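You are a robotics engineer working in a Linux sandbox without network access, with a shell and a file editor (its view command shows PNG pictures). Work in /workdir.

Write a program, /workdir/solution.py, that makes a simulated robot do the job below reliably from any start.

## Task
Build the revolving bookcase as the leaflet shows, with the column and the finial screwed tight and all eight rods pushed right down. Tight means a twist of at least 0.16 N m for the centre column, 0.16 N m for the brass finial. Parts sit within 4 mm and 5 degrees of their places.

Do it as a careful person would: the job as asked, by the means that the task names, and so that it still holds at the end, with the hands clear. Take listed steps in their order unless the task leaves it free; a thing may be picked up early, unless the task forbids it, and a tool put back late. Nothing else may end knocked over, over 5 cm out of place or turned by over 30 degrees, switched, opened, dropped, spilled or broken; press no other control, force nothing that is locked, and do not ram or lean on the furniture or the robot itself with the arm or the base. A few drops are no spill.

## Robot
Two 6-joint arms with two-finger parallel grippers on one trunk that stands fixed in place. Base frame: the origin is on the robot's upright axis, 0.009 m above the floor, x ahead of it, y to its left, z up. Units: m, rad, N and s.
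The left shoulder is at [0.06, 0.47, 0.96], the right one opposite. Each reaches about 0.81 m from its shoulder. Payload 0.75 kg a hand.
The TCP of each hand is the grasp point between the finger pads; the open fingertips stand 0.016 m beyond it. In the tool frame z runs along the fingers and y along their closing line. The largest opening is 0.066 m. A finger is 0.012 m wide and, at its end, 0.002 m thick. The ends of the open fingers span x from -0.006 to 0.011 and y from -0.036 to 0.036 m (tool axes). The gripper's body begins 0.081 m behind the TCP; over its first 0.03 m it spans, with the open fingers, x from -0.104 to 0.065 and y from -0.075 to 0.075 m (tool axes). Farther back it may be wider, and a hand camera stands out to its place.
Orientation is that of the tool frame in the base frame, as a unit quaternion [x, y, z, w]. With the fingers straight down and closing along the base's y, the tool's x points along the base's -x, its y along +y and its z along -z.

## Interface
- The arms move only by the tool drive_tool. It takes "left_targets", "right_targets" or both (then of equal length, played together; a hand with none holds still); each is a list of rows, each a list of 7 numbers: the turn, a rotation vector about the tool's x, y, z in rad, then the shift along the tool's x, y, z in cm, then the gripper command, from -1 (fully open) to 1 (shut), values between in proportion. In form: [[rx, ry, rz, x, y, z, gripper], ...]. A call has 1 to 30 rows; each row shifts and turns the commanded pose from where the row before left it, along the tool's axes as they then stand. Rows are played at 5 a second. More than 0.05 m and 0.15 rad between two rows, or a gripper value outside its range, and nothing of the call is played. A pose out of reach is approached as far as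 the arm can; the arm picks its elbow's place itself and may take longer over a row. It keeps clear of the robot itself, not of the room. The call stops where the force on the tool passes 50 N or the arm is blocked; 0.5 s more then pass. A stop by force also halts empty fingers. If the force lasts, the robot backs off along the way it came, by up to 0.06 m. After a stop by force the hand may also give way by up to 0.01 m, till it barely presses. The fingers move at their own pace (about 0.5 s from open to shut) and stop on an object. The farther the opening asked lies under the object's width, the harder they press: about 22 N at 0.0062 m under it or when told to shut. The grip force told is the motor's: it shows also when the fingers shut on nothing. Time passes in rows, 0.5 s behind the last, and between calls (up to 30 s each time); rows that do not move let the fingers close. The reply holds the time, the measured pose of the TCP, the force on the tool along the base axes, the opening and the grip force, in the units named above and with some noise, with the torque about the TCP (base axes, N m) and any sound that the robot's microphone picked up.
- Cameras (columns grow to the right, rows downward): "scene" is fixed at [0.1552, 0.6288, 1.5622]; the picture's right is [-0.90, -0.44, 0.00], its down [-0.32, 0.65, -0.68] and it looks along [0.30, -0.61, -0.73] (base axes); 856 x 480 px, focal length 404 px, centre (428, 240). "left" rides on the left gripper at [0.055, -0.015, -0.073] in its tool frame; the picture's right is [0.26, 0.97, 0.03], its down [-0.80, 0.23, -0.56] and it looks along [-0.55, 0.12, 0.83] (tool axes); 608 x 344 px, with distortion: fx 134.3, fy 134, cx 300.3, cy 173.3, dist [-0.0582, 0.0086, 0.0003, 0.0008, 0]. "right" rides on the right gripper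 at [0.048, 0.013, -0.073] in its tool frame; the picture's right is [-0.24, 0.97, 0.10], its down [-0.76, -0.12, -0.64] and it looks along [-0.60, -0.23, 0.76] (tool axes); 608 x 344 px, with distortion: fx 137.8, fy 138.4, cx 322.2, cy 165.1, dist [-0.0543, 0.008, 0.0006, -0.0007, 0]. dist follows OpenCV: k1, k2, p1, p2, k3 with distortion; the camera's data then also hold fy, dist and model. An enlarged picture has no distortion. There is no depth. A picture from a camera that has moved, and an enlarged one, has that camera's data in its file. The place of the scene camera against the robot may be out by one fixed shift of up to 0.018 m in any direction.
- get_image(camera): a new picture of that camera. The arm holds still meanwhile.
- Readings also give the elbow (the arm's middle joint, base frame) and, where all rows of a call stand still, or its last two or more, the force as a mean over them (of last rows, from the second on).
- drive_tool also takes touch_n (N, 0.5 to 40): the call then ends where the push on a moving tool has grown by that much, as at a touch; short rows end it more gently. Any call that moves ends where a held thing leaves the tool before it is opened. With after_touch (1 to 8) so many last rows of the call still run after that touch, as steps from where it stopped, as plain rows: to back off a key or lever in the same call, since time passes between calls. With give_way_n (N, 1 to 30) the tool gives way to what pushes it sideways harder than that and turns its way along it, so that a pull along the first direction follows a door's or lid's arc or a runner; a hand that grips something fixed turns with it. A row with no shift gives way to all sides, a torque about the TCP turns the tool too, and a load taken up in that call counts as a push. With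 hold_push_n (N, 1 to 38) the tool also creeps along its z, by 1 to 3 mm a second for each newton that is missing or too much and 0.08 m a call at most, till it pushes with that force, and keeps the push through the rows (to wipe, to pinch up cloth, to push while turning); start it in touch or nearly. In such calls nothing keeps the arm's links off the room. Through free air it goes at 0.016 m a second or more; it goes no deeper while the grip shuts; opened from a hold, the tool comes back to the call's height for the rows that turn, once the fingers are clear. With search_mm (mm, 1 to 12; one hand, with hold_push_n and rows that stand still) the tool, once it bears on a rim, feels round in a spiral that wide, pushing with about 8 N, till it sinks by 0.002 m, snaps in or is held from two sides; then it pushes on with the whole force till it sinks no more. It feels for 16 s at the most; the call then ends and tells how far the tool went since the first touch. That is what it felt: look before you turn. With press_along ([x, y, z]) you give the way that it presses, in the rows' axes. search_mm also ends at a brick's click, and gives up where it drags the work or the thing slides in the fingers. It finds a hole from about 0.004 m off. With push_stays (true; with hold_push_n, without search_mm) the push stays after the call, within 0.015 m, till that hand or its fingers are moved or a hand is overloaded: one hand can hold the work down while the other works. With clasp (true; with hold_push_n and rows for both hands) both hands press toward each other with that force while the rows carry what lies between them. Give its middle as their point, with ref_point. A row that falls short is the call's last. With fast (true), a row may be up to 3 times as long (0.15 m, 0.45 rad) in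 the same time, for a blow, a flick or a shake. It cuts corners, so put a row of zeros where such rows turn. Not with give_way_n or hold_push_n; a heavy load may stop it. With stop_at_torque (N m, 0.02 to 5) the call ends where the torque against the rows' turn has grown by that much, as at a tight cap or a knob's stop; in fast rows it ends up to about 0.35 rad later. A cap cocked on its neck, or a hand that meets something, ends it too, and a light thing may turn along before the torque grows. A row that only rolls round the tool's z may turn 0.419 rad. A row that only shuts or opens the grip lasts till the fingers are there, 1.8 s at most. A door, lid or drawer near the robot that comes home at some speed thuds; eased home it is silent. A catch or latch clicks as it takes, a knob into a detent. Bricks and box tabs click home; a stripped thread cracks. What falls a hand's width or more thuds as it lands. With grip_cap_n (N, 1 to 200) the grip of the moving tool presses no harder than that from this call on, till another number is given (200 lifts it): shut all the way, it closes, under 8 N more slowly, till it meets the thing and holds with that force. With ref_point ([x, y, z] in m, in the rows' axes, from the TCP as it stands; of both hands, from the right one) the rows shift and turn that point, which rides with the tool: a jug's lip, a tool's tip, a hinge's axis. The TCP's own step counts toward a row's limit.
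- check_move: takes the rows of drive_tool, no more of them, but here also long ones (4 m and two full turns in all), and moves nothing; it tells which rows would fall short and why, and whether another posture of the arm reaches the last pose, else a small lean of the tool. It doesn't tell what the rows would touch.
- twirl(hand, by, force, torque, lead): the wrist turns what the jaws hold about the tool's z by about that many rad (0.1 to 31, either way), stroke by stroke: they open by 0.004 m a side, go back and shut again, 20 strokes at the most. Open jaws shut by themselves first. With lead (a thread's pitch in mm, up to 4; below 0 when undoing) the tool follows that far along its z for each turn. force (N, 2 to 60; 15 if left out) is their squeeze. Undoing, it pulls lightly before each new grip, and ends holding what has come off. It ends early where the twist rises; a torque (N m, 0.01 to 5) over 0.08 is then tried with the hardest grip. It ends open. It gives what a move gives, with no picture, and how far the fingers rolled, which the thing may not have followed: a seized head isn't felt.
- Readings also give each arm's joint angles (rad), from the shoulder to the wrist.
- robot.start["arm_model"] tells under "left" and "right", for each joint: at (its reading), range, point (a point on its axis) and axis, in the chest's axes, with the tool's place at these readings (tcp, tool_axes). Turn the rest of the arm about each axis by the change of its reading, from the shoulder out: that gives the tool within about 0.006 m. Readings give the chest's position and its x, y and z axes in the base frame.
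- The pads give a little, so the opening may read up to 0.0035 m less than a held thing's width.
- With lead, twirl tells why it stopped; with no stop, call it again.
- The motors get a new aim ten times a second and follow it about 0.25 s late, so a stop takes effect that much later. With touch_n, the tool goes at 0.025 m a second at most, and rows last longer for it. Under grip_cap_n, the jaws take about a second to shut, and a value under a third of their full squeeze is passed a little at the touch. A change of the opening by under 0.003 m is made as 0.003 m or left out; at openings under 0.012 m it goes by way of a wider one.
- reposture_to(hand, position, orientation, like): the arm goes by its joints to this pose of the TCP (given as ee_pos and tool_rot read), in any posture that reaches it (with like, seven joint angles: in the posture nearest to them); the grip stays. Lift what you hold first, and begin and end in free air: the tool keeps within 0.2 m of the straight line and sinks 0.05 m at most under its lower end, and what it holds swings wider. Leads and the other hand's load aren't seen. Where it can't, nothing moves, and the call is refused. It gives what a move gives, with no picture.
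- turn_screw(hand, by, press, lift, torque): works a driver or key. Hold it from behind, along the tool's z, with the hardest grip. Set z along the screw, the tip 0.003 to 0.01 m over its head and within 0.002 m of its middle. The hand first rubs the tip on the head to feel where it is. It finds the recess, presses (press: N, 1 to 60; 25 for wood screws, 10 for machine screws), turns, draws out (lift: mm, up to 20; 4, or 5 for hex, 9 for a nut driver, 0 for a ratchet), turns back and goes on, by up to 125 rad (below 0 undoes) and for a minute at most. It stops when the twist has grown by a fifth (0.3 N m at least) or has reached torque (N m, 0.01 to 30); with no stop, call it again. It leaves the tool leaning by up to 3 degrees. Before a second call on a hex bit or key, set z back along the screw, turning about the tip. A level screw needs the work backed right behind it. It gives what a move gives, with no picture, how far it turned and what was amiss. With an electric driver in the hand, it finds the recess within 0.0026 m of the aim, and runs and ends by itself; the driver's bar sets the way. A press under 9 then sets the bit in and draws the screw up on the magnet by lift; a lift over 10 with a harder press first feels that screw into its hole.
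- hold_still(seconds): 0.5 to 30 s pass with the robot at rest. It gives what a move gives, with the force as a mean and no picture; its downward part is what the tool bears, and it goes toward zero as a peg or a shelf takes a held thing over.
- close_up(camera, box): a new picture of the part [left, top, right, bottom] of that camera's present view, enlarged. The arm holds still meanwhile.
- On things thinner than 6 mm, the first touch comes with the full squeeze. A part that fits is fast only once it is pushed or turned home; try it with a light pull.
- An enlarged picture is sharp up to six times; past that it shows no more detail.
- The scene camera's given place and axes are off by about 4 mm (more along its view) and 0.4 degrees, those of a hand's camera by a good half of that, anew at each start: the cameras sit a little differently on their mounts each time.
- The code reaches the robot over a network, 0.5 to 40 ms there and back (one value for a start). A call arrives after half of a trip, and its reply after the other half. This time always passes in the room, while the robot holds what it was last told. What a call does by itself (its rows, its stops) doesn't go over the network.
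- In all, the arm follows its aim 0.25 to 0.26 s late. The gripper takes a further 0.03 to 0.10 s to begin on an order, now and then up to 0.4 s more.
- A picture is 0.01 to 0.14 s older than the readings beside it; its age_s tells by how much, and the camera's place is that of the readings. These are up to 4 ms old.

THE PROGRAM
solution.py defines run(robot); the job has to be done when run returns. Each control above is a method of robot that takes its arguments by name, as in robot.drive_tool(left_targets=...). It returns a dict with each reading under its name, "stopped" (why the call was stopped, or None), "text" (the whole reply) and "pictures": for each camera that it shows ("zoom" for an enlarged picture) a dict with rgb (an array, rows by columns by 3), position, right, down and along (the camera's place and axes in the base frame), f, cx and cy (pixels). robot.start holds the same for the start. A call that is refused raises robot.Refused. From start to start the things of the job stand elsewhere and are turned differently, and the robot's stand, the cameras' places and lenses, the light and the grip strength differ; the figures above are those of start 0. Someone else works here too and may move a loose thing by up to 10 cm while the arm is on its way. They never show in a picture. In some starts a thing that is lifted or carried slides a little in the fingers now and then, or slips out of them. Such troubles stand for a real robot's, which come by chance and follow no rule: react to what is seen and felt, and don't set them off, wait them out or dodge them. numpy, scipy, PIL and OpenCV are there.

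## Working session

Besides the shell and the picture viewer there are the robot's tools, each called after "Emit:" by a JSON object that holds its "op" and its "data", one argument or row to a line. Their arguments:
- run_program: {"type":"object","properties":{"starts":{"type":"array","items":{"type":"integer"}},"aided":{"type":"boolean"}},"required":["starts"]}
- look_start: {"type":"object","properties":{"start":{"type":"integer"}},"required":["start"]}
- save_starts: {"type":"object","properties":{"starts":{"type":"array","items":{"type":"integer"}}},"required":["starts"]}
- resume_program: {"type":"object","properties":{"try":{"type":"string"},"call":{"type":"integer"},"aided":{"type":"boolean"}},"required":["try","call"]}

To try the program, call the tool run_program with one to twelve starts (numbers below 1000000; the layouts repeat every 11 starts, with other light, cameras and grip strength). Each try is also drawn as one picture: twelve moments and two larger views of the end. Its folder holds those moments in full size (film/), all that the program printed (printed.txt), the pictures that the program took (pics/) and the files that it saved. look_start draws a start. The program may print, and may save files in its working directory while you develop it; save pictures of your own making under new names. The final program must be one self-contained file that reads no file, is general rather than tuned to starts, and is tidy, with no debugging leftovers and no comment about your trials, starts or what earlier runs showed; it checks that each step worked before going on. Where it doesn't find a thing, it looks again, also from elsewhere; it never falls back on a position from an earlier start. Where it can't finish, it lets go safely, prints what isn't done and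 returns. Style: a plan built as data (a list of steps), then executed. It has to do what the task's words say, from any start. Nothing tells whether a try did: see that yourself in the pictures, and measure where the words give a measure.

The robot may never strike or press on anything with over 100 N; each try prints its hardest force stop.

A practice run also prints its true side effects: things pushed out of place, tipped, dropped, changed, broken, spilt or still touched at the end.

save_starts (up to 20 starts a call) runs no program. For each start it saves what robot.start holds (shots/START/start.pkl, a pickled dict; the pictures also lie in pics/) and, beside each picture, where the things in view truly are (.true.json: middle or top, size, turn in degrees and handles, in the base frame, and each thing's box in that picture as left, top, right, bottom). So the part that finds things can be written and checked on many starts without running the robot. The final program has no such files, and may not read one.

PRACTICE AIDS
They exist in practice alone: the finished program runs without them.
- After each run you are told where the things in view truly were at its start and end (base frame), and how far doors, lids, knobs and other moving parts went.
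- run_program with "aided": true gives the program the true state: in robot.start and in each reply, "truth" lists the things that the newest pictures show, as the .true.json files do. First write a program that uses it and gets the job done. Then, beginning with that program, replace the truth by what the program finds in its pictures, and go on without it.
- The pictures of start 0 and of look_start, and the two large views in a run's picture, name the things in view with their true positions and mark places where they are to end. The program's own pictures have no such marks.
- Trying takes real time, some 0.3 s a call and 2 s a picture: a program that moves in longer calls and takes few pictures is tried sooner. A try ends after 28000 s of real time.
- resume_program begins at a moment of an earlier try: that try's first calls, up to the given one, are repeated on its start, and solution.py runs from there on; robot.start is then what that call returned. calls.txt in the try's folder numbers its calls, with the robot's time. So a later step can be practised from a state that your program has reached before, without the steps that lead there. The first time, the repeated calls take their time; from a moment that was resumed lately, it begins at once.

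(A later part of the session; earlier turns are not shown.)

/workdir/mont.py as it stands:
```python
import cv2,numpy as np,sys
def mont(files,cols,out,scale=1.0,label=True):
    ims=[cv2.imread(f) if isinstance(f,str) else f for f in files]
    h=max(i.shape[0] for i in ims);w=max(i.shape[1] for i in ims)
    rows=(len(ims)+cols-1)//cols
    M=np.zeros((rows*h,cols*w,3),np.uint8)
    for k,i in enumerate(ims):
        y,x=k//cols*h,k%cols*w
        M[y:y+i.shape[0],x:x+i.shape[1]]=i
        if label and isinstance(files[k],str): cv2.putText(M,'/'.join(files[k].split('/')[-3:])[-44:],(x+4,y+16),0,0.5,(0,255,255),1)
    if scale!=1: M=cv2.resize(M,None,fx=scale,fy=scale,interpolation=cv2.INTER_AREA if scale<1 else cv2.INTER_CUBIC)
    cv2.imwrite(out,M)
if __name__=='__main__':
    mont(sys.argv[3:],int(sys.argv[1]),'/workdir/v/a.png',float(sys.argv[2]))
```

Emit:
{"op": "run_program", "data": {
  "starts": [1000,1001,1002,1003,1004,1005,1006,1007,1008,1009,1010,1011]
}}

```text
start 1000: the program ran to its end; ended at 3155 s after 2182 calls; force stops 0; side effects: none; picture: runs/042_start1000/film.png
truly, at the start (base frame, m): bookcase foot middle [0.534, -0.046, 0.774], turned 46.0 degrees; bearing ring middle [0.254, 0.04, 0.735], turned 62.0 degrees; grooved shelf middle [0.373, 0.274, 0.75], turned -76.0 degrees; partition middle [0.563, 0.375, 0.816], turned -93.0 degrees; partition middle [0.61, 0.372, 0.816], turned -93.0 degrees; partition middle [0.556, 0.236, 0.816], turned -93.0 degrees; partition middle [0.604, 0.233, 0.816], turned -93.0 degrees; top board middle [0.366, -0.375, 0.744], turned -101.0 degrees; gallery rod middle [0.539, -0.246, 0.83], turned -85.0 degrees; gallery rod middle [0.585, -0.242, 0.83], turned -85.0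 degrees; gallery rod middle [0.543, -0.296, 0.83], turned -85.0 degrees; gallery rod middle [0.589, -0.292, 0.83], turned -85.0 degrees; gallery rod middle [0.548, -0.345, 0.83], turned -85.0 degrees; gallery rod middle [0.593, -0.341, 0.83], turned -85.0 degrees; gallery rod middle [0.552, -0.395, 0.83], turned -85.0 degrees; gallery rod middle [0.597, -0.391, 0.83], turned -85.0 degrees
truly, at the end (base frame, m): bookcase foot middle [0.349, 0.045, 0.774], turned 46.0 degrees; bearing ring middle [0.349, 0.045, 0.761], turned 89.0 degrees; grooved shelf middle [0.349, 0.045, 0.786], turned -19.0 degrees; partition middle [0.3, 0.036, 0.854], turned -19.0 degrees; partition middle [0.4, 0.055, 0.854], turned -19.0 degrees; partition middle [0.34, 0.095, 0.854], turned -109.0 degrees; partition middle [0.359, -0.005, 0.854], turned 71.0 degrees; top board middle [0.349, 0.046, 0.949], turned 161.0 degrees; gallery rod middle [0.473, 0.106, 0.868], turned -166.0 degrees; gallery rod middle [0.225, -0.014, 0.868], turned 13.0 degrees; gallery rod middle [0.46, 0.067, 0.868], turned 173.0 degrees; gallery rod middle [0.239, 0.024, 0.868], turned -2.0 degrees; gallery rod middle [0.37, -0.065, 0.868], turned 84.0 degrees; gallery rod middle [0.289, 0.17, 0.868], turned -77.0 degrees; gallery rod middle [0.409, -0.079, 0.868], turned 100.0 degrees; gallery rod middle [0.328, 0.156, 0.868], turned -97.0 degrees
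The bookcase is built.

start 1001: the program ran to its end; ended at 3876 s after 2999 calls; force stops 0; side effects: none; picture: runs/042_start1001/film.png
truly, at the start (base frame, m): bookcase foot middle [0.53, -0.109, 0.774], turned 161.0 degrees; bearing ring middle [0.274, -0.015, 0.735], turned -139.0 degrees; grooved shelf middle [0.351, 0.274, 0.75], turned -85.0 degrees; partition middle [0.539, 0.309, 0.815], turned -80.0 degrees; partition middle [0.585, 0.318, 0.815], turned -80.0 degrees; partition middle [0.563, 0.175, 0.815], turned -80.0 degrees; partition middle [0.609, 0.183, 0.815], turned -80.0 degrees; top board middle [0.333, -0.352, 0.744], turned -92.0 degrees; gallery rod middle [0.514, -0.269, 0.828], turned -77.0 degrees; gallery rod middle [0.558, -0.259, 0.828], turned -77.0 degrees; gallery rod middle [0.525, -0.316, 0.828], turned -77.0 degrees; gallery rod middle [0.569, -0.306, 0.828], turned -77.0 degrees; gallery rod middle [0.537, -0.364, 0.828], turned -77.0 degrees; gallery rod middle [0.58, -0.354, 0.828], turned -77.0 degrees; gallery rod middle [0.548, -0.412, 0.828], turned -77.0 degrees; gallery rod middle [0.591, -0.401, 0.828], turned -77.0 degrees
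truly, at the end (base frame, m): bookcase foot middle [0.342, 0.026, 0.774], turned 162.0 degrees; bearing ring middle [0.343, 0.026, 0.761], turned -4.0 degrees; grooved shelf middle [0.343, 0.026, 0.785], turned 162.0 degrees; partition middle [0.294, 0.015, 0.852], turned -18.0 degrees; partition middle [0.333, 0.075, 0.852], turned -108.0 degrees; partition middle [0.392, 0.036, 0.852], turned -18.0 degrees; partition middle [0.353, -0.023, 0.852], turned 72.0 degrees; top board middle [0.343, 0.026, 0.945], turned 162.0 degrees; gallery rod middle [0.464, 0.087, 0.866], turned -166.0 degrees; gallery rod middle [0.222, -0.035, 0.866], turned 15.0 degrees; gallery rod middle [0.451, 0.049, 0.866], turned 175.0 degrees; gallery rod middle [0.234, 0.003, 0.866], turned 0.0 degrees; gallery rod middle [0.404, -0.095, 0.866], turned 148.0 degrees; gallery rod middle [0.32, 0.134, 0.866], turned -40.0 degrees; gallery rod middle [0.366, -0.082, 0.866], turned 108.0 degrees; gallery rod middle [0.282, 0.146, 0.866], turned -51.0 degrees
partition 3 in its groove: stopped in row 16 (left hand): the held thing left the tool; the commanded pose is now the measured one
partition 3 in its groove: the partition does not go down
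partition 3 in its groove: the partition does not go down
partition 3 in its groove: the partition does not go down
rod 6 pushed down: stopped in row 13 (right hand): the held thing left the tool; the commanded pose is now the measured one
The bookcase is built.

start 1002: the program ran to its end; ended at 2897 s after 1950 calls; force stops 0; side effects: none; picture: runs/042_start1002/film.png
truly, at the start (base frame, m): bookcase foot middle [0.453, 0.025, 0.782], turned -102.0 degrees; bearing ring middle [0.293, 0.059, 0.741], turned -9.0 degrees; grooved shelf middle [0.358, 0.34, 0.757], turned -86.0 degrees; partition middle [0.512, 0.407, 0.827], turned -87.0 degrees; partition middle [0.562, 0.41, 0.827], turned -87.0 degrees; partition middle [0.52, 0.26, 0.827], turned -87.0 degrees; partition middle [0.57, 0.263, 0.827], turned -87.0 degrees; top board middle [0.408, -0.282, 0.751], turned 16.0 degrees; gallery rod middle [0.578, -0.121, 0.841], turned -93.0 degrees; gallery rod middle [0.626, -0.123, 0.841], turned -93.0 degrees; gallery rod middle [0.575, -0.173, 0.841], turned -93.0 degrees; gallery rod middle [0.623, -0.176, 0.841], turned -93.0 degrees; gallery rod middle [0.572, -0.226, 0.841], turned -93.0 degrees; gallery rod middle [0.621, -0.228, 0.841], turned -93.0 degrees; gallery rod middle [0.57, -0.279, 0.841], turned -93.0 degrees; gallery rod middle [0.618, -0.281, 0.841], turned -93.0 degrees
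truly, at the end (base frame, m): bookcase foot middle [0.348, 0.048, 0.782], turned -101.0 degrees; bearing ring middle [0.348, 0.049, 0.768], turned 19.0 degrees; grooved shelf middle [0.349, 0.048, 0.795], turned -29.0 degrees; partition middle [0.403, 0.049, 0.867], turned 151.0 degrees; partition middle [0.35, -0.006, 0.867], turned 61.0 degrees; partition middle [0.295, 0.047, 0.867], turned -29.0 degrees; partition middle [0.348, 0.102, 0.867], turned -119.0 degrees; top board middle [0.349, 0.048, 0.967], turned 60.0 degrees; gallery rod middle [0.35, -0.072, 0.882], turned 61.0 degrees; gallery rod middle [0.229, 0.046, 0.882], turned -29.0 degrees; gallery rod middle [0.468, 0.049, 0.882], turned 150.0 degrees; gallery rod middle [0.208, 0.009, 0.882], turned -15.0 degrees; gallery rod middle [0.309, 0.188, 0.882], turned -107.0 degrees; gallery rod middle [0.388, -0.093, 0.882], turned 94.0 degrees; gallery rod middle [0.347, 0.167, 0.882], turned -106.0 degrees; gallery rod middle [0.489, 0.087, 0.882], turned -176.0 degrees
The bookcase is built.

start 1003: the program ran to its end; ended at 3286 s after 2226 calls; force stops 0; side effects: none; picture: runs/042_start1003/film.png
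truly, at the start (base frame, m): bookcase foot middle [0.545, -0.105, 0.776], turned -130.0 degrees; bearing ring middle [0.424, -0.283, 0.738], turned 14.0 degrees; grooved shelf middle [0.413, 0.197, 0.752], turned -99.0 degrees; partition middle [0.605, 0.239, 0.817], turned -84.0 degrees; partition middle [0.652, 0.244, 0.817], turned -84.0 degrees; partition middle [0.62, 0.104, 0.817], turned -84.0 degrees; partition middle [0.666, 0.109, 0.817], turned -84.0 degrees; top board middle [0.394, -0.455, 0.746], turned -93.0 degrees; gallery rod middle [0.573, -0.291, 0.83], turned -98.0 degrees; gallery rod middle [0.617, -0.297, 0.83], turned -98.0 degrees; gallery rod middle [0.566, -0.339, 0.83], turned -98.0 degrees; gallery rod middle [0.61, -0.345, 0.83], turned -98.0 degrees; gallery rod middle [0.559, -0.387, 0.83], turned -98.0 degrees; gallery rod middle [0.603, -0.393, 0.83], turned -98.0 degrees; gallery rod middle [0.552, -0.435, 0.83], turned -98.0 degrees; gallery rod middle [0.596, -0.441, 0.83], turned -98.0 degrees
truly, at the end (base frame, m): bookcase foot middle [0.341, 0.034, 0.776], turned -130.0 degrees; bearing ring middle [0.341, 0.034, 0.763], turned -72.0 degrees; grooved shelf middle [0.341, 0.034, 0.787], turned 71.0 degrees; partition middle [0.39, 0.043, 0.854], turned 161.0 degrees; partition middle [0.351, -0.015, 0.854], turned 71.0 degrees; partition middle [0.293, 0.024, 0.854], turned -19.0 degrees; partition middle [0.331, 0.082, 0.854], turned -109.0 degrees; top board middle [0.34, 0.034, 0.946], turned 160.0 degrees; gallery rod middle [0.32, 0.141, 0.868], turned -116.0 degrees; gallery rod middle [0.219, -0.025, 0.868], turned -6.0 degrees; gallery rod middle [0.449, 0.054, 0.868], turned 153.0 degrees; gallery rod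 middle [0.233, 0.012, 0.868], turned -4.0 degrees; gallery rod middle [0.362, -0.075, 0.868], turned 87.0 degrees; gallery rod middle [0.282, 0.154, 0.868], turned 127.0 degrees; gallery rod middle [0.399, -0.088, 0.868], turned 100.0 degrees; gallery rod middle [0.462, 0.092, 0.868], turned -168.0 degrees
rod 6 pushed down: stopped in row 9 (right hand): the held thing left the tool; the commanded pose is now the measured one
finial screwed tight: stopped in row 10 (left hand): the held thing left the tool; the commanded pose is now the measured one
The bookcase is built.

start 1004: the program ran to its end; ended at 3068 s after 2017 calls; force stops 0; side effects: none; picture: runs/042_start1004/film.png
truly, at the start (base frame, m): bookcase foot middle [0.435, -0.101, 0.78], turned 0.0 degrees; bearing ring middle [0.492, 0.032, 0.743], turned -14.0 degrees; grooved shelf middle [0.357, 0.253, 0.757], turned -86.0 degrees; partition middle [0.509, 0.299, 0.819], turned -69.0 degrees; partition middle [0.551, 0.315, 0.819], turned -69.0 degrees; partition middle [0.555, 0.177, 0.819], turned -69.0 degrees; partition middle [0.597, 0.193, 0.819], turned -69.0 degrees; top board middle [0.379, -0.384, 0.751], turned -161.0 degrees; gallery rod middle [0.531, -0.262, 0.832], turned -81.0 degrees; gallery rod middle [0.574, -0.256, 0.832], turned -81.0 degrees; gallery rod middle [0.538, -0.309, 0.832], turned -81.0 degrees; gallery rod middle [0.581, -0.302, 0.832], turned -81.0 degrees; gallery rod middle [0.545, -0.355, 0.832], turned -81.0 degrees; gallery rod middle [0.588, -0.348, 0.832], turned -81.0 degrees; gallery rod middle [0.552, -0.401, 0.832], turned -81.0 degrees; gallery rod middle [0.595, -0.395, 0.832], turned -81.0 degrees
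truly, at the end (base frame, m): bookcase foot middle [0.342, 0.029, 0.78], turned -40.0 degrees; bearing ring middle [0.342, 0.03, 0.767], turned 64.0 degrees; grooved shelf middle [0.342, 0.03, 0.791], turned -108.0 degrees; partition middle [0.352, -0.017, 0.855], turned 72.0 degrees; partition middle [0.295, 0.02, 0.855], turned 162.0 degrees; partition middle [0.332, 0.077, 0.855], turned 72.0 degrees; partition middle [0.389, 0.04, 0.855], turned 162.0 degrees; top board middle [0.341, 0.03, 0.945], turned -108.0 degrees; gallery rod middle [0.445, 0.052, 0.869], turned 178.0 degrees; gallery rod middle [0.237, 0.007, 0.869], turned -3.0 degrees; gallery rod middle [0.457, 0.089, 0.869], turned 173.0 degrees; gallery rod middle [0.226, -0.03, 0.869], turned -5.0 degrees; gallery rod middle [0.282, 0.145, 0.869], turned -96.0 degrees; gallery rod middle [0.365, -0.075, 0.869], turned 73.0 degrees; gallery rod middle [0.319, 0.133, 0.869], turned -108.0 degrees; gallery rod middle [0.401, -0.086, 0.869], turned 85.0 degrees
The bookcase is built.

start 1005: the program ran to its end; ended at 2741 s after 1909 calls; force stops 0; side effects: none; picture: runs/042_start1005/film.png
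truly, at the start (base frame, m): bookcase foot middle [0.551, 0.019, 0.786], turned 8.0 degrees; bearing ring middle [0.343, 0.182, 0.748], turned -100.0 degrees; grooved shelf middle [0.418, 0.331, 0.763], turned -96.0 degrees; partition middle [0.608, 0.433, 0.826], turned -94.0 degrees; partition middle [0.653, 0.429, 0.826], turned -94.0 degrees; partition middle [0.597, 0.299, 0.826], turned -94.0 degrees; partition middle [0.643, 0.296, 0.826], turned -94.0 degrees; top board middle [0.356, -0.248, 0.757], turned -176.0 degrees; gallery rod middle [0.534, -0.215, 0.839], turned -93.0 degrees; gallery rod middle [0.577, -0.217, 0.839], turned -93.0 degrees; gallery rod middle [0.531, -0.262, 0.839], turned -93.0 degrees; gallery rod middle [0.575, -0.265, 0.839], turned -93.0 degrees; gallery rod middle [0.528, -0.31, 0.839], turned -93.0 degrees; gallery rod middle [0.572, -0.312, 0.839], turned -93.0 degrees; gallery rod middle [0.526, -0.358, 0.839], turned -93.0 degrees; gallery rod middle [0.57, -0.36, 0.839], turned -93.0 degrees
truly, at the end (base frame, m): bookcase foot middle [0.34, 0.031, 0.786], turned 14.0 degrees; bearing ring middle [0.341, 0.031, 0.773], turned -82.0 degrees; grooved shelf middle [0.341, 0.031, 0.797], turned 71.0 degrees; partition middle [0.389, 0.039, 0.862], turned 161.0 degrees; partition middle [0.293, 0.022, 0.862], turned -19.0 degrees; partition middle [0.35, -0.017, 0.862], turned 71.0 degrees; partition middle [0.332, 0.079, 0.862], turned -109.0 degrees; top board middle [0.341, 0.031, 0.954], turned 71.0 degrees; gallery rod middle [0.361, -0.075, 0.877], turned 70.0 degrees; gallery rod middle [0.235, 0.011, 0.877], turned -21.0 degrees; gallery rod middle [0.46, 0.088, 0.877], turned 173.0 degrees; gallery rod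 middle [0.221, -0.026, 0.877], turned -6.0 degrees; gallery rod middle [0.284, 0.15, 0.877], turned -97.0 degrees; gallery rod middle [0.398, -0.088, 0.877], turned 83.0 degrees; gallery rod middle [0.321, 0.138, 0.877], turned -95.0 degrees; gallery rod middle [0.447, 0.051, 0.877], turned 177.0 degrees
partition 1 in its groove: stopped in row 16 (left hand): the held thing left the tool; the commanded pose is now the measured one
everything in its place: the pictures do not show how the partition sits
everything in its place: the pictures do not show how the partition sits
everything in its place: the pictures do not show how the partition sits
everything in its place: the pictures do not show how the partition sits
The bookcase is built.

start 1006: the program ran to its end; ended at 2177 s after 1526 calls; force stops 3, the hardest at 56 N; side effects: rv rod6 is still touched; picture: runs/042_start1006/film.png
truly, at the start (base frame, m): bookcase foot middle [0.541, -0.154, 0.789], turned -99.0 degrees; bearing ring middle [0.383, -0.139, 0.751], turned -19.0 degrees; grooved shelf middle [0.367, 0.204, 0.766], turned -79.0 degrees; partition middle [0.597, 0.195, 0.83], turned -109.0 degrees; partition middle [0.641, 0.18, 0.83], turned -109.0 degrees; partition middle [0.553, 0.068, 0.83], turned -109.0 degrees; partition middle [0.597, 0.053, 0.83], turned -109.0 degrees; top board middle [0.391, -0.406, 0.76], turned -84.0 degrees; gallery rod middle [0.558, -0.291, 0.843], turned -96.0 degrees; gallery rod middle [0.602, -0.296, 0.843], turned -96.0 degrees; gallery rod middle [0.556, -0.338, 0.843], turned -96.0 degrees; gallery rod middle [0.597, -0.345, 0.843], turned -96.0 degrees; gallery rod middle [0.551, -0.389, 0.843], turned -96.0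 degrees; gallery rod middle [0.592, -0.392, 0.843], turned -96.0 degrees; gallery rod middle [0.546, -0.434, 0.843], turned -96.0 degrees; gallery rod middle [0.588, -0.438, 0.843], turned -96.0 degrees
truly, at the end (base frame, m): bookcase foot middle [0.345, 0.024, 0.789], turned -103.0 degrees; bearing ring middle [0.345, 0.024, 0.776], turned 175.0 degrees; grooved shelf middle [0.345, 0.024, 0.8], turned 40.0 degrees; partition middle [0.392, 0.007, 0.866], turned 130.0 degrees; partition middle [0.299, 0.041, 0.866], turned -50.0 degrees; partition middle [0.327, -0.022, 0.866], turned 40.0 degrees; partition middle [0.36, 0.077, 0.871], turned -140.0 degrees; top board middle [0.345, 0.024, 0.962], turned -144.0 degrees; gallery rod middle [0.558, -0.291, 0.843], turned -96.0 degrees; gallery rod middle [0.602, -0.297, 0.843], turned -96.0 degrees; gallery rod middle [0.556, -0.338, 0.843], turned -96.0 degrees; gallery rod middle [0.597, -0.345, 0.843], turned -96.0 degrees; gallery rod middle [0.551, -0.389, 0.843], turned -96.0 degrees; gallery rod middle [0.592, -0.392, 0.843], turned -96.0 degrees; gallery rod middle [0.172, -0.019, 0.837], turned -70.0 degrees; gallery rod middle [0.588, -0.438, 0.843], turned -96.0 degrees
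partition 4 in its groove: the partition is not where it was
partition 4 in its groove: the partition is not where it was
partition 4 in its groove: the partition is not where it was
partition 4 in its groove: the partition is not where it was
partition 4 in its groove: the partition is not where it was
top board on the pin: the top does not go down
rod 1 pushed down: the hand met something
rod 1 pushed down: the hand met something
rod 1 pushed down: stopped in row 11 (right hand): the force on the tool passed its limit at 56 N (the readings are from after the stop); the commanded pose is now the measured one
rod 1 pushed down: the hand met something
rod 1 pushed down: stopped in row 18 (right hand): the force on the tool passed its limit at 52 N (the readings are from after the stop); the commanded pose is now the measured one
rod 1 pushed down: the hand met something
rod 1 pushed down: stopped in row 15 (right hand): the force on the tool passed its limit at 53 N (the readings are from after the stop); the commanded pose is now the measured one
rod 1 pushed down: the hand met something
Not done: rod 1 pushed down; rod 2 pushed down; rod 3 pushed down; rod 4 pushed down; rod 5 pushed down; rod 6 pushed down; rod 7 pushed down; rod 8 pushed down; finial screwed tight; everything in its place

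start 1007: the program ran to its end; ended at 3307 s after 2327 calls; force stops 0; side effects: none; picture: runs/042_start1007/film.png
truly, at the start (base frame, m): bookcase foot middle [0.507, 0.05, 0.781], turned -171.0 degrees; bearing ring middle [0.337, 0.05, 0.743], turned -158.0 degrees; grooved shelf middle [0.323, 0.388, 0.758], turned -88.0 degrees; partition middle [0.51, 0.408, 0.822], turned -87.0 degrees; partition middle [0.556, 0.411, 0.822], turned -87.0 degrees; partition middle [0.518, 0.273, 0.822], turned -87.0 degrees; partition middle [0.564, 0.276, 0.822], turned -87.0 degrees; top board middle [0.34, -0.238, 0.752], turned 93.0 degrees; gallery rod middle [0.493, -0.136, 0.835], turned -91.0 degrees; gallery rod middle [0.538, -0.137, 0.835], turned -91.0 degrees; gallery rod middle [0.492, -0.184, 0.835], turned -91.0 degrees; gallery rod middle [0.537, -0.185, 0.835], turned -91.0 degrees; gallery rod middle [0.491, -0.232, 0.835], turned -91.0 degrees; gallery rod middle [0.536, -0.233, 0.835], turned -91.0 degrees; gallery rod middle [0.49, -0.28, 0.835], turned -91.0 degrees; gallery rod middle [0.535, -0.281, 0.835], turned -91.0 degrees
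truly, at the end (base frame, m): bookcase foot middle [0.348, 0.043, 0.781], turned 140.0 degrees; bearing ring middle [0.348, 0.042, 0.768], turned 5.0 degrees; grooved shelf middle [0.348, 0.042, 0.793], turned 132.0 degrees; partition middle [0.395, 0.027, 0.859], turned 132.0 degrees; partition middle [0.363, 0.089, 0.859], turned 42.0 degrees; partition middle [0.333, -0.005, 0.859], turned -138.0 degrees; partition middle [0.301, 0.057, 0.859], turned 132.0 degrees; top board middle [0.348, 0.043, 0.951], turned 133.0 degrees; gallery rod middle [0.354, 0.177, 0.873], turned -131.0 degrees; gallery rod middle [0.214, 0.049, 0.873], turned -30.0 degrees; gallery rod middle [0.482, 0.037, 0.873], turned 148.0 degrees; gallery rod middle [0.243, 0.076, 0.873], turned -41.0 degrees; gallery rod middle [0.315, -0.062, 0.873], turned 41.0 degrees; gallery rod middle [0.381, 0.147, 0.873], turned -135.0 degrees; gallery rod middle [0.342, -0.091, 0.873], turned 55.0 degrees; gallery rod middle [0.453, 0.01, 0.873], turned 131.0 degrees
finial screwed tight: the finial does not go down
The bookcase is built.

start 1008: the program ran to its end; ended at 3047 s after 2057 calls; force stops 0; side effects: none; picture: runs/042_start1008/film.png
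truly, at the start (base frame, m): bookcase foot middle [0.531, 0.0, 0.781], turned 80.0 degrees; bearing ring middle [0.268, -0.002, 0.74], turned 40.0 degrees; grooved shelf middle [0.357, 0.282, 0.755], turned -94.0 degrees; partition middle [0.525, 0.379, 0.825], turned -83.0 degrees; partition middle [0.575, 0.385, 0.825], turned -83.0 degrees; partition middle [0.544, 0.233, 0.825], turned -83.0 degrees; partition middle [0.594, 0.239, 0.825], turned -83.0 degrees; top board middle [0.298, -0.295, 0.749], turned -96.0 degrees; gallery rod middle [0.544, -0.232, 0.84], turned -99.0 degrees; gallery rod middle [0.592, -0.239, 0.84], turned -99.0 degrees; gallery rod middle [0.536, -0.284, 0.84], turned -99.0 degrees; gallery rod middle [0.584, -0.291, 0.84], turned -99.0 degrees; gallery rod middle [0.529, -0.336, 0.84], turned -99.0 degrees; gallery rod middle [0.576, -0.343, 0.84], turned -99.0 degrees; gallery rod middle [0.521, -0.387, 0.84], turned -99.0 degrees; gallery rod middle [0.568, -0.395, 0.84], turned -99.0 degrees
truly, at the end (base frame, m): bookcase foot middle [0.355, 0.037, 0.781], turned 71.0 degrees; bearing ring middle [0.354, 0.037, 0.767], turned 79.0 degrees; grooved shelf middle [0.355, 0.037, 0.793], turned 69.0 degrees; partition middle [0.346, 0.09, 0.865], turned -111.0 degrees; partition middle [0.408, 0.046, 0.865], turned 159.0 degrees; partition middle [0.363, -0.016, 0.865], turned 69.0 degrees; partition middle [0.301, 0.028, 0.865], turned -21.0 degrees; top board middle [0.355, 0.037, 0.965], turned -111.0 degrees; gallery rod middle [0.295, 0.169, 0.88], turned -96.0 degrees; gallery rod middle [0.222, -0.024, 0.88], turned -7.0 degrees; gallery rod middle [0.472, 0.056, 0.88], turned 140.0 degrees; gallery rod middle [0.238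, 0.017, 0.88], turned -20.0 degrees; gallery rod middle [0.374, -0.081, 0.88], turned 68.0 degrees; gallery rod middle [0.335, 0.154, 0.88], turned -115.0 degrees; gallery rod middle [0.415, -0.096, 0.88], turned 101.0 degrees; gallery rod middle [0.487, 0.097, 0.88], turned -169.0 degrees
column screwed tight: stopped in row 10 (left hand): the held thing left the tool; the commanded pose is now the measured one
column screwed tight: stopped in row 9 (left hand): the held thing left the tool; the commanded pose is now the measured one
top board on the pin: no free path
The bookcase is built.

start 1009: the program ran to its end; ended at 3211 s after 2123 calls; force stops 0; side effects: none; picture: runs/042_start1009/film.png
truly, at the start (base frame, m): bookcase foot middle [0.536, -0.03, 0.784], turned -30.0 degrees; bearing ring middle [0.336, -0.144, 0.745], turned -148.0 degrees; grooved shelf middle [0.346, 0.267, 0.76], turned -90.0 degrees; partition middle [0.523, 0.365, 0.826], turned -88.0 degrees; partition middle [0.571, 0.366, 0.826], turned -88.0 degrees; partition middle [0.527, 0.225, 0.826], turned -88.0 degrees; partition middle [0.575, 0.226, 0.826], turned -88.0 degrees; top board middle [0.328, -0.32, 0.754], turned -86.0 degrees; gallery rod middle [0.498, -0.233, 0.84], turned -77.0 degrees; gallery rod middle [0.543, -0.223, 0.84], turned -77.0 degrees; gallery rod middle [0.509, -0.282, 0.84], turned -77.0 degrees; gallery rod middle [0.554, -0.272, 0.84], turned -77.0 degrees; gallery rod middle [0.52, -0.331, 0.84], turned -77.0 degrees; gallery rod middle [0.565, -0.321, 0.84], turned -77.0 degrees; gallery rod middle [0.531, -0.379, 0.84], turned -77.0 degrees; gallery rod middle [0.576, -0.369, 0.84], turned -77.0 degrees
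truly, at the end (base frame, m): bookcase foot middle [0.35, 0.037, 0.784], turned -27.0 degrees; bearing ring middle [0.35, 0.037, 0.771], turned -53.0 degrees; grooved shelf middle [0.35, 0.037, 0.796], turned 20.0 degrees; partition middle [0.317, -0.002, 0.864], turned 20.0 degrees; partition middle [0.311, 0.071, 0.864], turned -70.0 degrees; partition middle [0.383, 0.076, 0.864], turned -160.0 degrees; partition middle [0.389, 0.004, 0.864], turned 110.0 degrees; top board middle [0.351, 0.038, 0.96], turned -160.0 degrees; gallery rod middle [0.409, 0.163, 0.879], turned -127.0 degrees; gallery rod middle [0.292, -0.088, 0.879], turned 52.0 degrees; gallery rod middle [0.423, 0.125, 0.879], turned -148.0 degrees; gallery rod middle [0.278, -0.049, 0.879], turned 36.0 degrees; gallery rod middle [0.437, -0.035, 0.879], turned 123.0 degrees; gallery rod middle [0.225, 0.096, 0.879], turned -37.0 degrees; gallery rod middle [0.476, -0.021, 0.879], turned 144.0 degrees; gallery rod middle [0.264, 0.111, 0.879], turned -56.0 degrees
ring on the spindle: stopped in row 6 (left hand): the held thing left the tool; the commanded pose is now the measured one
finial screwed tight: stopped in row 11 (left hand): the held thing left the tool; the commanded pose is now the measured one
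The bookcase is built.

start 1010: the program ran to its end; ended at 2856 s after 1940 calls; force stops 0; side effects: none; picture: runs/042_start1010/film.png
truly, at the start (base frame, m): bookcase foot middle [0.522, -0.014, 0.775], turned 5.0 degrees; bearing ring middle [0.36, 0.01, 0.736], turned 110.0 degrees; grooved shelf middle [0.405, 0.334, 0.751], turned -94.0 degrees; partition middle [0.566, 0.34, 0.817], turned -85.0 degrees; partition middle [0.613, 0.344, 0.817], turned -85.0 degrees; partition middle [0.577, 0.203, 0.817], turned -85.0 degrees; partition middle [0.624, 0.207, 0.817], turned -85.0 degrees; top board middle [0.383, -0.316, 0.745], turned 88.0 degrees; gallery rod middle [0.546, -0.178, 0.83], turned -91.0 degrees; gallery rod middle [0.591, -0.182, 0.83], turned -91.0 degrees; gallery rod middle [0.545, -0.227, 0.83], turned -91.0 degrees; gallery rod middle [0.59, -0.228, 0.83], turned -91.0 degrees; gallery rod middle [0.544, -0.276, 0.83], turned -91.0 degrees; gallery rod middle [0.589, -0.277, 0.83], turned -91.0 degrees; gallery rod middle [0.543, -0.325, 0.83], turned -91.0 degrees; gallery rod middle [0.588, -0.326, 0.83], turned -91.0 degrees
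truly, at the end (base frame, m): bookcase foot middle [0.361, 0.022, 0.775], turned -17.0 degrees; bearing ring middle [0.361, 0.022, 0.762], turned 99.0 degrees; grooved shelf middle [0.362, 0.022, 0.787], turned -122.0 degrees; partition middle [0.311, 0.024, 0.854], turned -32.0 degrees; partition middle [0.363, 0.072, 0.854], turned -122.0 degrees; partition middle [0.412, 0.02, 0.854], turned -32.0 degrees; partition middle [0.365, -0.032, 0.854], turned 58.0 degrees; top board middle [0.361, 0.022, 0.948], turned -32.0 degrees; gallery rod middle [0.33, 0.154, 0.869], turned -112.0 degrees; gallery rod middle [0.228, -0.009, 0.869], turned -20.0 degrees; gallery rod middle [0.473, 0.018, 0.869], turned 141.0 degrees; gallery rod middle [0.25, 0.025, 0.869], turned -46.0 degrees; gallery rod middle [0.358, -0.09, 0.869], turned 53.0 degrees; gallery rod middle [0.365, 0.133, 0.869], turned -129.0 degrees; gallery rod middle [0.392, -0.111, 0.869], turned 69.0 degrees; gallery rod middle [0.494, 0.052, 0.869], turned 160.0 degrees
make room: the column is not where it was
finial screwed tight: stopped in row 8 (left hand): the held thing left the tool; the commanded pose is now the measured one
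finial screwed tight: the finial is out of reach
finial screwed tight: the finial is out of reach
finial screwed tight: the finial is out of reach
finial screwed tight: the finial is out of reach
finial screwed tight: the finial is out of reach
finial screwed tight: the finial is out of reach
finial screwed tight: the finial is out of reach
Not done: finial screwed tight; everything in its place

start 1011: the program ran to its end; ended at 3093 s after 2117 calls; force stops 0; side effects: none; picture: runs/042_start1011/film.png
truly, at the start (base frame, m): bookcase foot middle [0.534, -0.046, 0.774], turned 46.0 degrees; bearing ring middle [0.254, 0.04, 0.735], turned 62.0 degrees; grooved shelf middle [0.373, 0.274, 0.75], turned -76.0 degrees; partition middle [0.563, 0.374, 0.816], turned -93.0 degrees; partition middle [0.61, 0.372, 0.816], turned -93.0 degrees; partition middle [0.556, 0.236, 0.816], turned -93.0 degrees; partition middle [0.604, 0.233, 0.816], turned -93.0 degrees; top board middle [0.366, -0.375, 0.744], turned -101.0 degrees; gallery rod middle [0.539, -0.246, 0.83], turned -85.0 degrees; gallery rod middle [0.585, -0.243, 0.83], turned -85.0 degrees; gallery rod middle [0.543, -0.296, 0.83], turned -85.0 degrees; gallery rod middle [0.589, -0.292, 0.83], turned -85.0 degrees; gallery rod middle [0.547, -0.345, 0.83], turned -85.0 degrees; gallery rod middle [0.593, -0.342, 0.83], turned -85.0 degrees; gallery rod middle [0.552, -0.395, 0.83], turned -85.0 degrees; gallery rod middle [0.597, -0.391, 0.83], turned -85.0 degrees
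truly, at the end (base frame, m): bookcase foot middle [0.346, 0.041, 0.774], turned 48.0 degrees; bearing ring middle [0.347, 0.042, 0.761], turned -173.0 degrees; grooved shelf middle [0.346, 0.041, 0.786], turned -118.0 degrees; partition middle [0.345, 0.091, 0.854], turned -118.0 degrees; partition middle [0.348, -0.011, 0.854], turned -118.0 degrees; partition middle [0.398, 0.042, 0.854], turned 152.0 degrees; partition middle [0.296, 0.038, 0.854], turned -28.0 degrees; top board middle [0.347, 0.041, 0.949], turned -28.0 degrees; gallery rod middle [0.459, 0.046, 0.868], turned 174.0 degrees; gallery rod middle [0.234, 0.035, 0.868], turned -11.0 degrees; gallery rod middle [0.478, 0.082, 0.868], turned -175.0 degrees; gallery rod middle [0.215, -0.001, 0.868], turned 8.0 degrees; gallery rod middle [0.341, 0.154, 0.868], turned -105.0 degrees; gallery rod middle [0.352, -0.071, 0.868], turned 85.0 degrees; gallery rod middle [0.305, 0.172, 0.868], turned -82.0 degrees; gallery rod middle [0.388, -0.09, 0.868], turned 95.0 degrees
rod 7 pushed down: stopped in row 11 (right hand): the held thing left the tool; the commanded pose is now the measured one
The bookcase is built.
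```

View /workdir/runs/042_start1006/film.png

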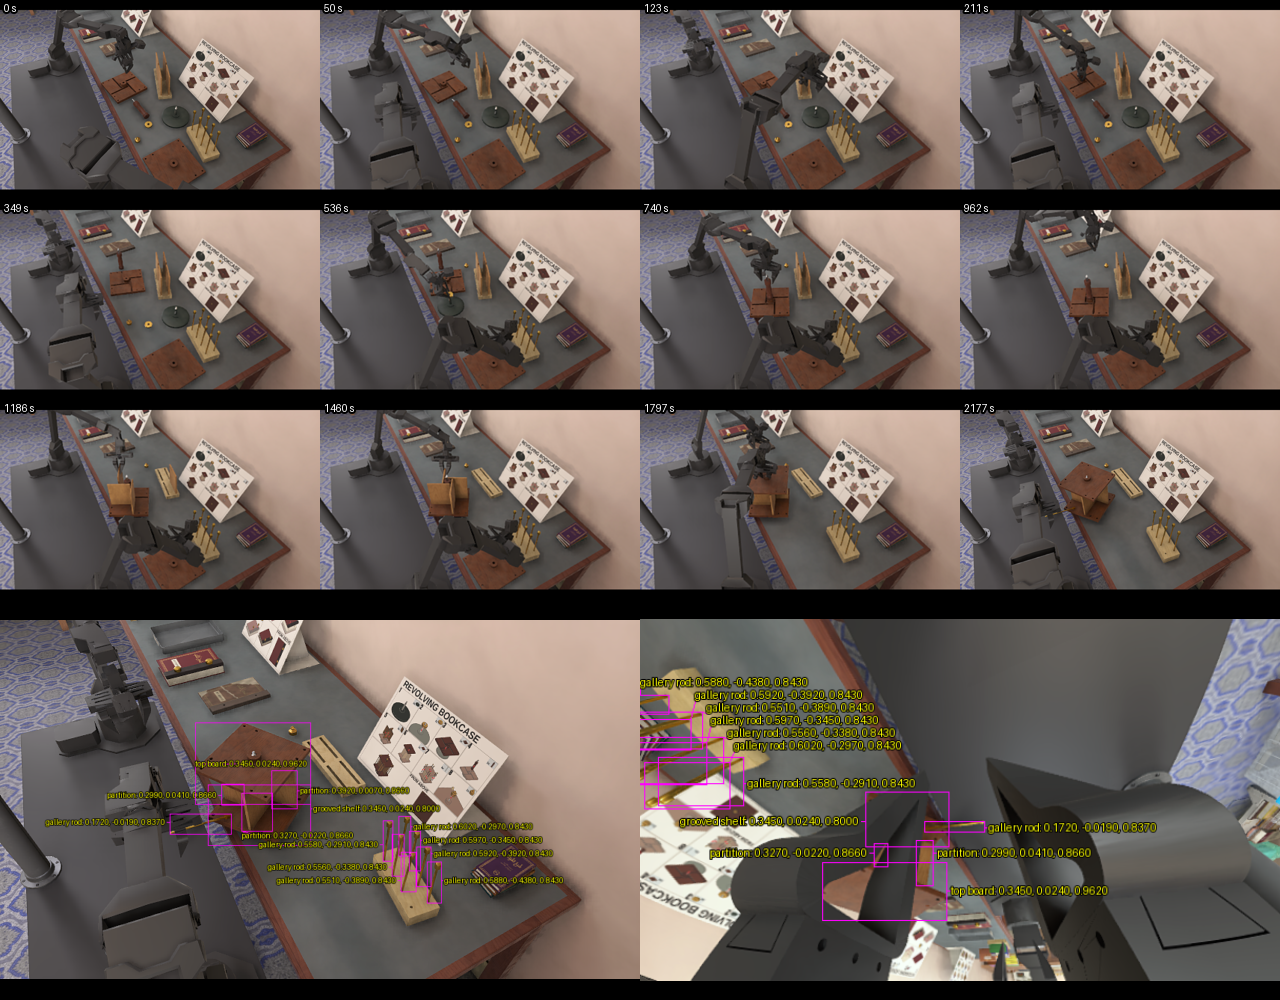

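View /workdir/runs/042_start1010/film.png

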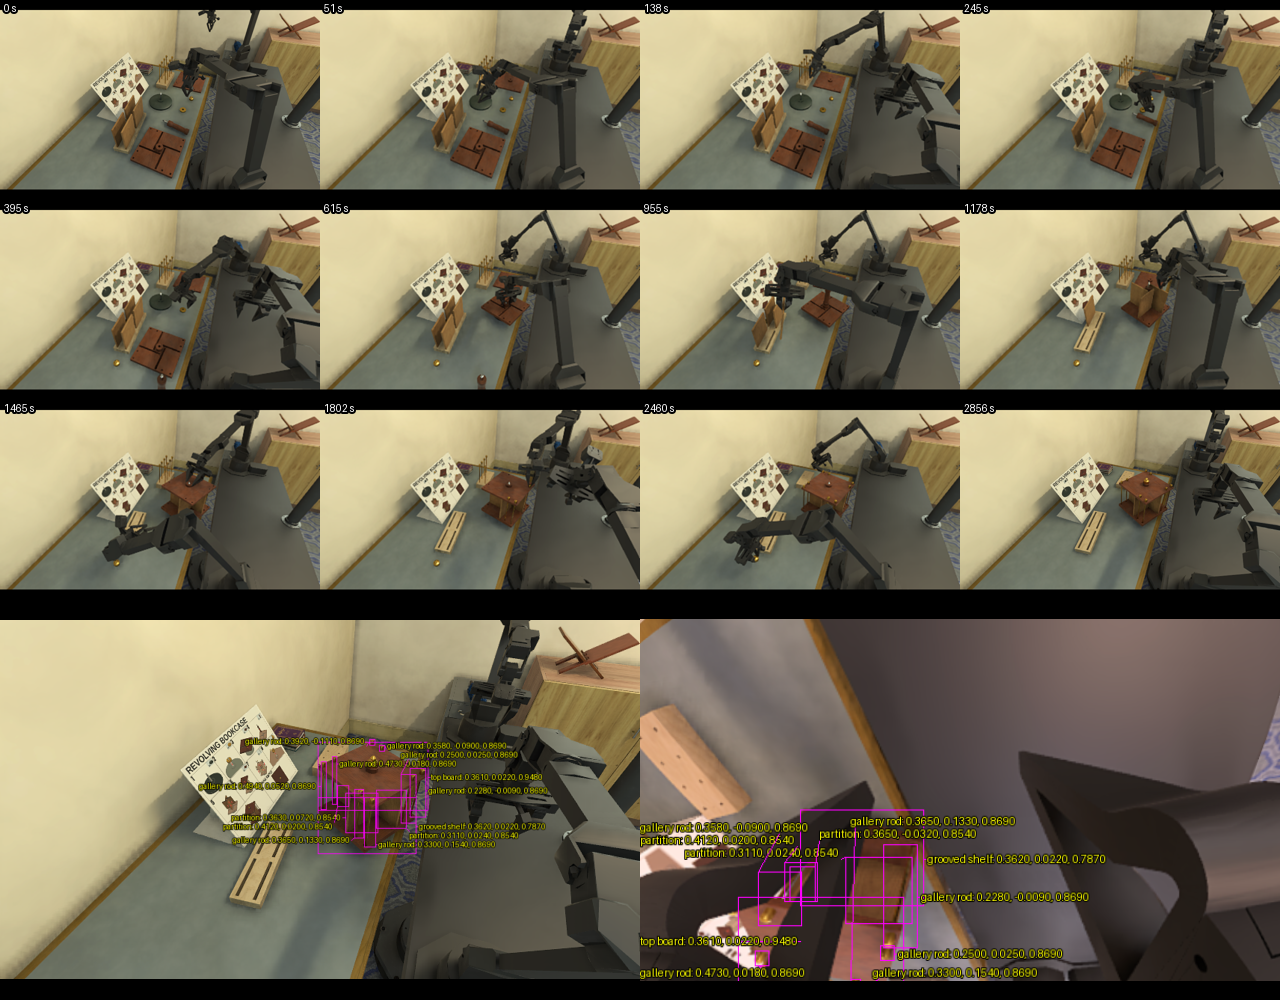

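```bash
cd /workdir && cat l.sh o.sh && grep -nE "STEP|SETB|BUG" runs/042_start1006/log.txt | cut -c1-200
```

```text
#!/bin/bash
# l.sh RUNDIR FROM TO [grep -E pattern]
awk -v a=$2 -v b=$3 '/^\[/{n=substr($1,2)+0; if(n>=a&&n<=b&&$2!="part"&&$2!="Traceback")print}' runs/$1/log.txt | grep -E "${4:-.}" | sed -E 's/ +/ /g; s/\[ /[/g; s/ \]/]/g; s/-0\.([] ])/0\1/g; s/\.([] ])/\1/g; s/ \[0 0 0\]//g; s/([^0-9])0\.([0-9])/\1.\2/g' | sed -E 's/([0-9])\.\./\1./g' | cut -c1-170
#!/bin/bash
# o.sh RUNDIR COLS SCALE n n n...
d=runs/$1; c=$2; s=$3; shift 3; rm -f v/a.png
python3 mont.py $c $s $(for n in "$@"; do printf "$d/o%04d.jpg " $n; done)
1:[0] STEP 0 find the parts t 0 cpu 0
20:[18] STEP 1 calibrate the arms t 21 cpu 18
94:[91] STEP 2 find the hidden parts t 152 cpu 21
119:[121] STEP 3 make room t 184 cpu 23
230:[249] STEP 4 foot within reach t 448 cpu 50
243:[273] STEP 5 ring on the spindle t 493 cpu 50
289:[331] STEP 6 shelf on the spindle t 574 cpu 52
334:[391] STEP 7 column screwed tight t 647 cpu 55
461:[544] STEP 8 partition 1 in its groove t 955 cpu 59
507:[600] STEP 9 partition 2 in its groove t 1035 cpu 65
548:[656] STEP 10 partition 3 in its groove t 1109 cpu 68
620:[745] STEP 11 partition 4 in its groove t 1235 cpu 73
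643:[769] SETBACK the partition is not where it was confirm <- seize <- take <- fetch <- fetch_for <- slot_partition <- act
651:[777] STEP 11 partition 4 in its groove t 1294 cpu 75
660:[786] SETBACK the partition is not where it was confirm <- seize <- take <- fetch <- fetch_for <- slot_partition <- act
668:[794] STEP 11 partition 4 in its groove t 1325 cpu 77
678:[803] SETBACK the partition is not where it was confirm <- seize <- take <- fetch <- fetch_for <- slot_partition <- act
686:[811] STEP 11 partition 4 in its groove t 1349 cpu 78
696:[819] SETBACK the partition is not where it was confirm <- seize <- take <- fetch <- fetch_for <- slot_partition <- act
704:[827] STEP 11 partition 4 in its groove t 1366 cpu 80
712:[834] SETBACK the partition is not where it was confirm <- seize <- take <- fetch <- fetch_for <- slot_partition <- act
720:[842] STEP 11 partition 4 in its groove t 1387 cpu 81
776:[912] STEP 12 partitions upright t 1472 cpu 84
810:[939] STEP 13 top board on the pin t 1502 cpu 86
1038:[1295] SETBACK the top does not go down lower <- seat <- stack <- stack_board <- act
1044:[1301] STEP 13 top board on the pin t 1906 cpu 102
1090:[1350] STEP 14 rod 1 pushed down t 1957 cpu 106
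1129:[1394] SETBACK the hand met something settle <- plunge <- insert_rod <- act
1177:[1404] STEP 14 rod 1 pushed down t 2033 cpu 114
1180:[1406] SETBACK the hand met something settle <- plunge <- insert_rod <- act
1228:[1416] STEP 14 rod 1 pushed down t 2049 cpu 120
1230:[1417] SETBACK stopped in row 11 (right hand): the force on the tool passed its limit at 56 N (the readings are from after the stop); the commanded pose is now the measured one send <- follow <- 
1280:[1427] STEP 14 rod 1 pushed down t 2060 cpu 125
1285:[1429] SETBACK the hand met something settle <- plunge <- insert_rod <- act
1335:[1439] STEP 14 rod 1 pushed down t 2075 cpu 130
1337:[1440] SETBACK stopped in row 18 (right hand): the force on the tool passed its limit at 52 N (the readings are from after the stop); the commanded pose is now the measured one send <- follow <- 
1387:[1450] STEP 14 rod 1 pushed down t 2087 cpu 135
1392:[1452] SETBACK the hand met something settle <- plunge <- insert_rod <- act
1442:[1462] STEP 14 rod 1 pushed down t 2102 cpu 140
1444:[1463] SETBACK stopped in row 15 (right hand): the force on the tool passed its limit at 53 N (the readings are from after the stop); the commanded pose is now the measured one send <- follow <- 
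1487:[1473] STEP 14 rod 1 pushed down t 2114 cpu 146
1492:[1475] SETBACK the hand met something settle <- plunge <- insert_rod <- act
```

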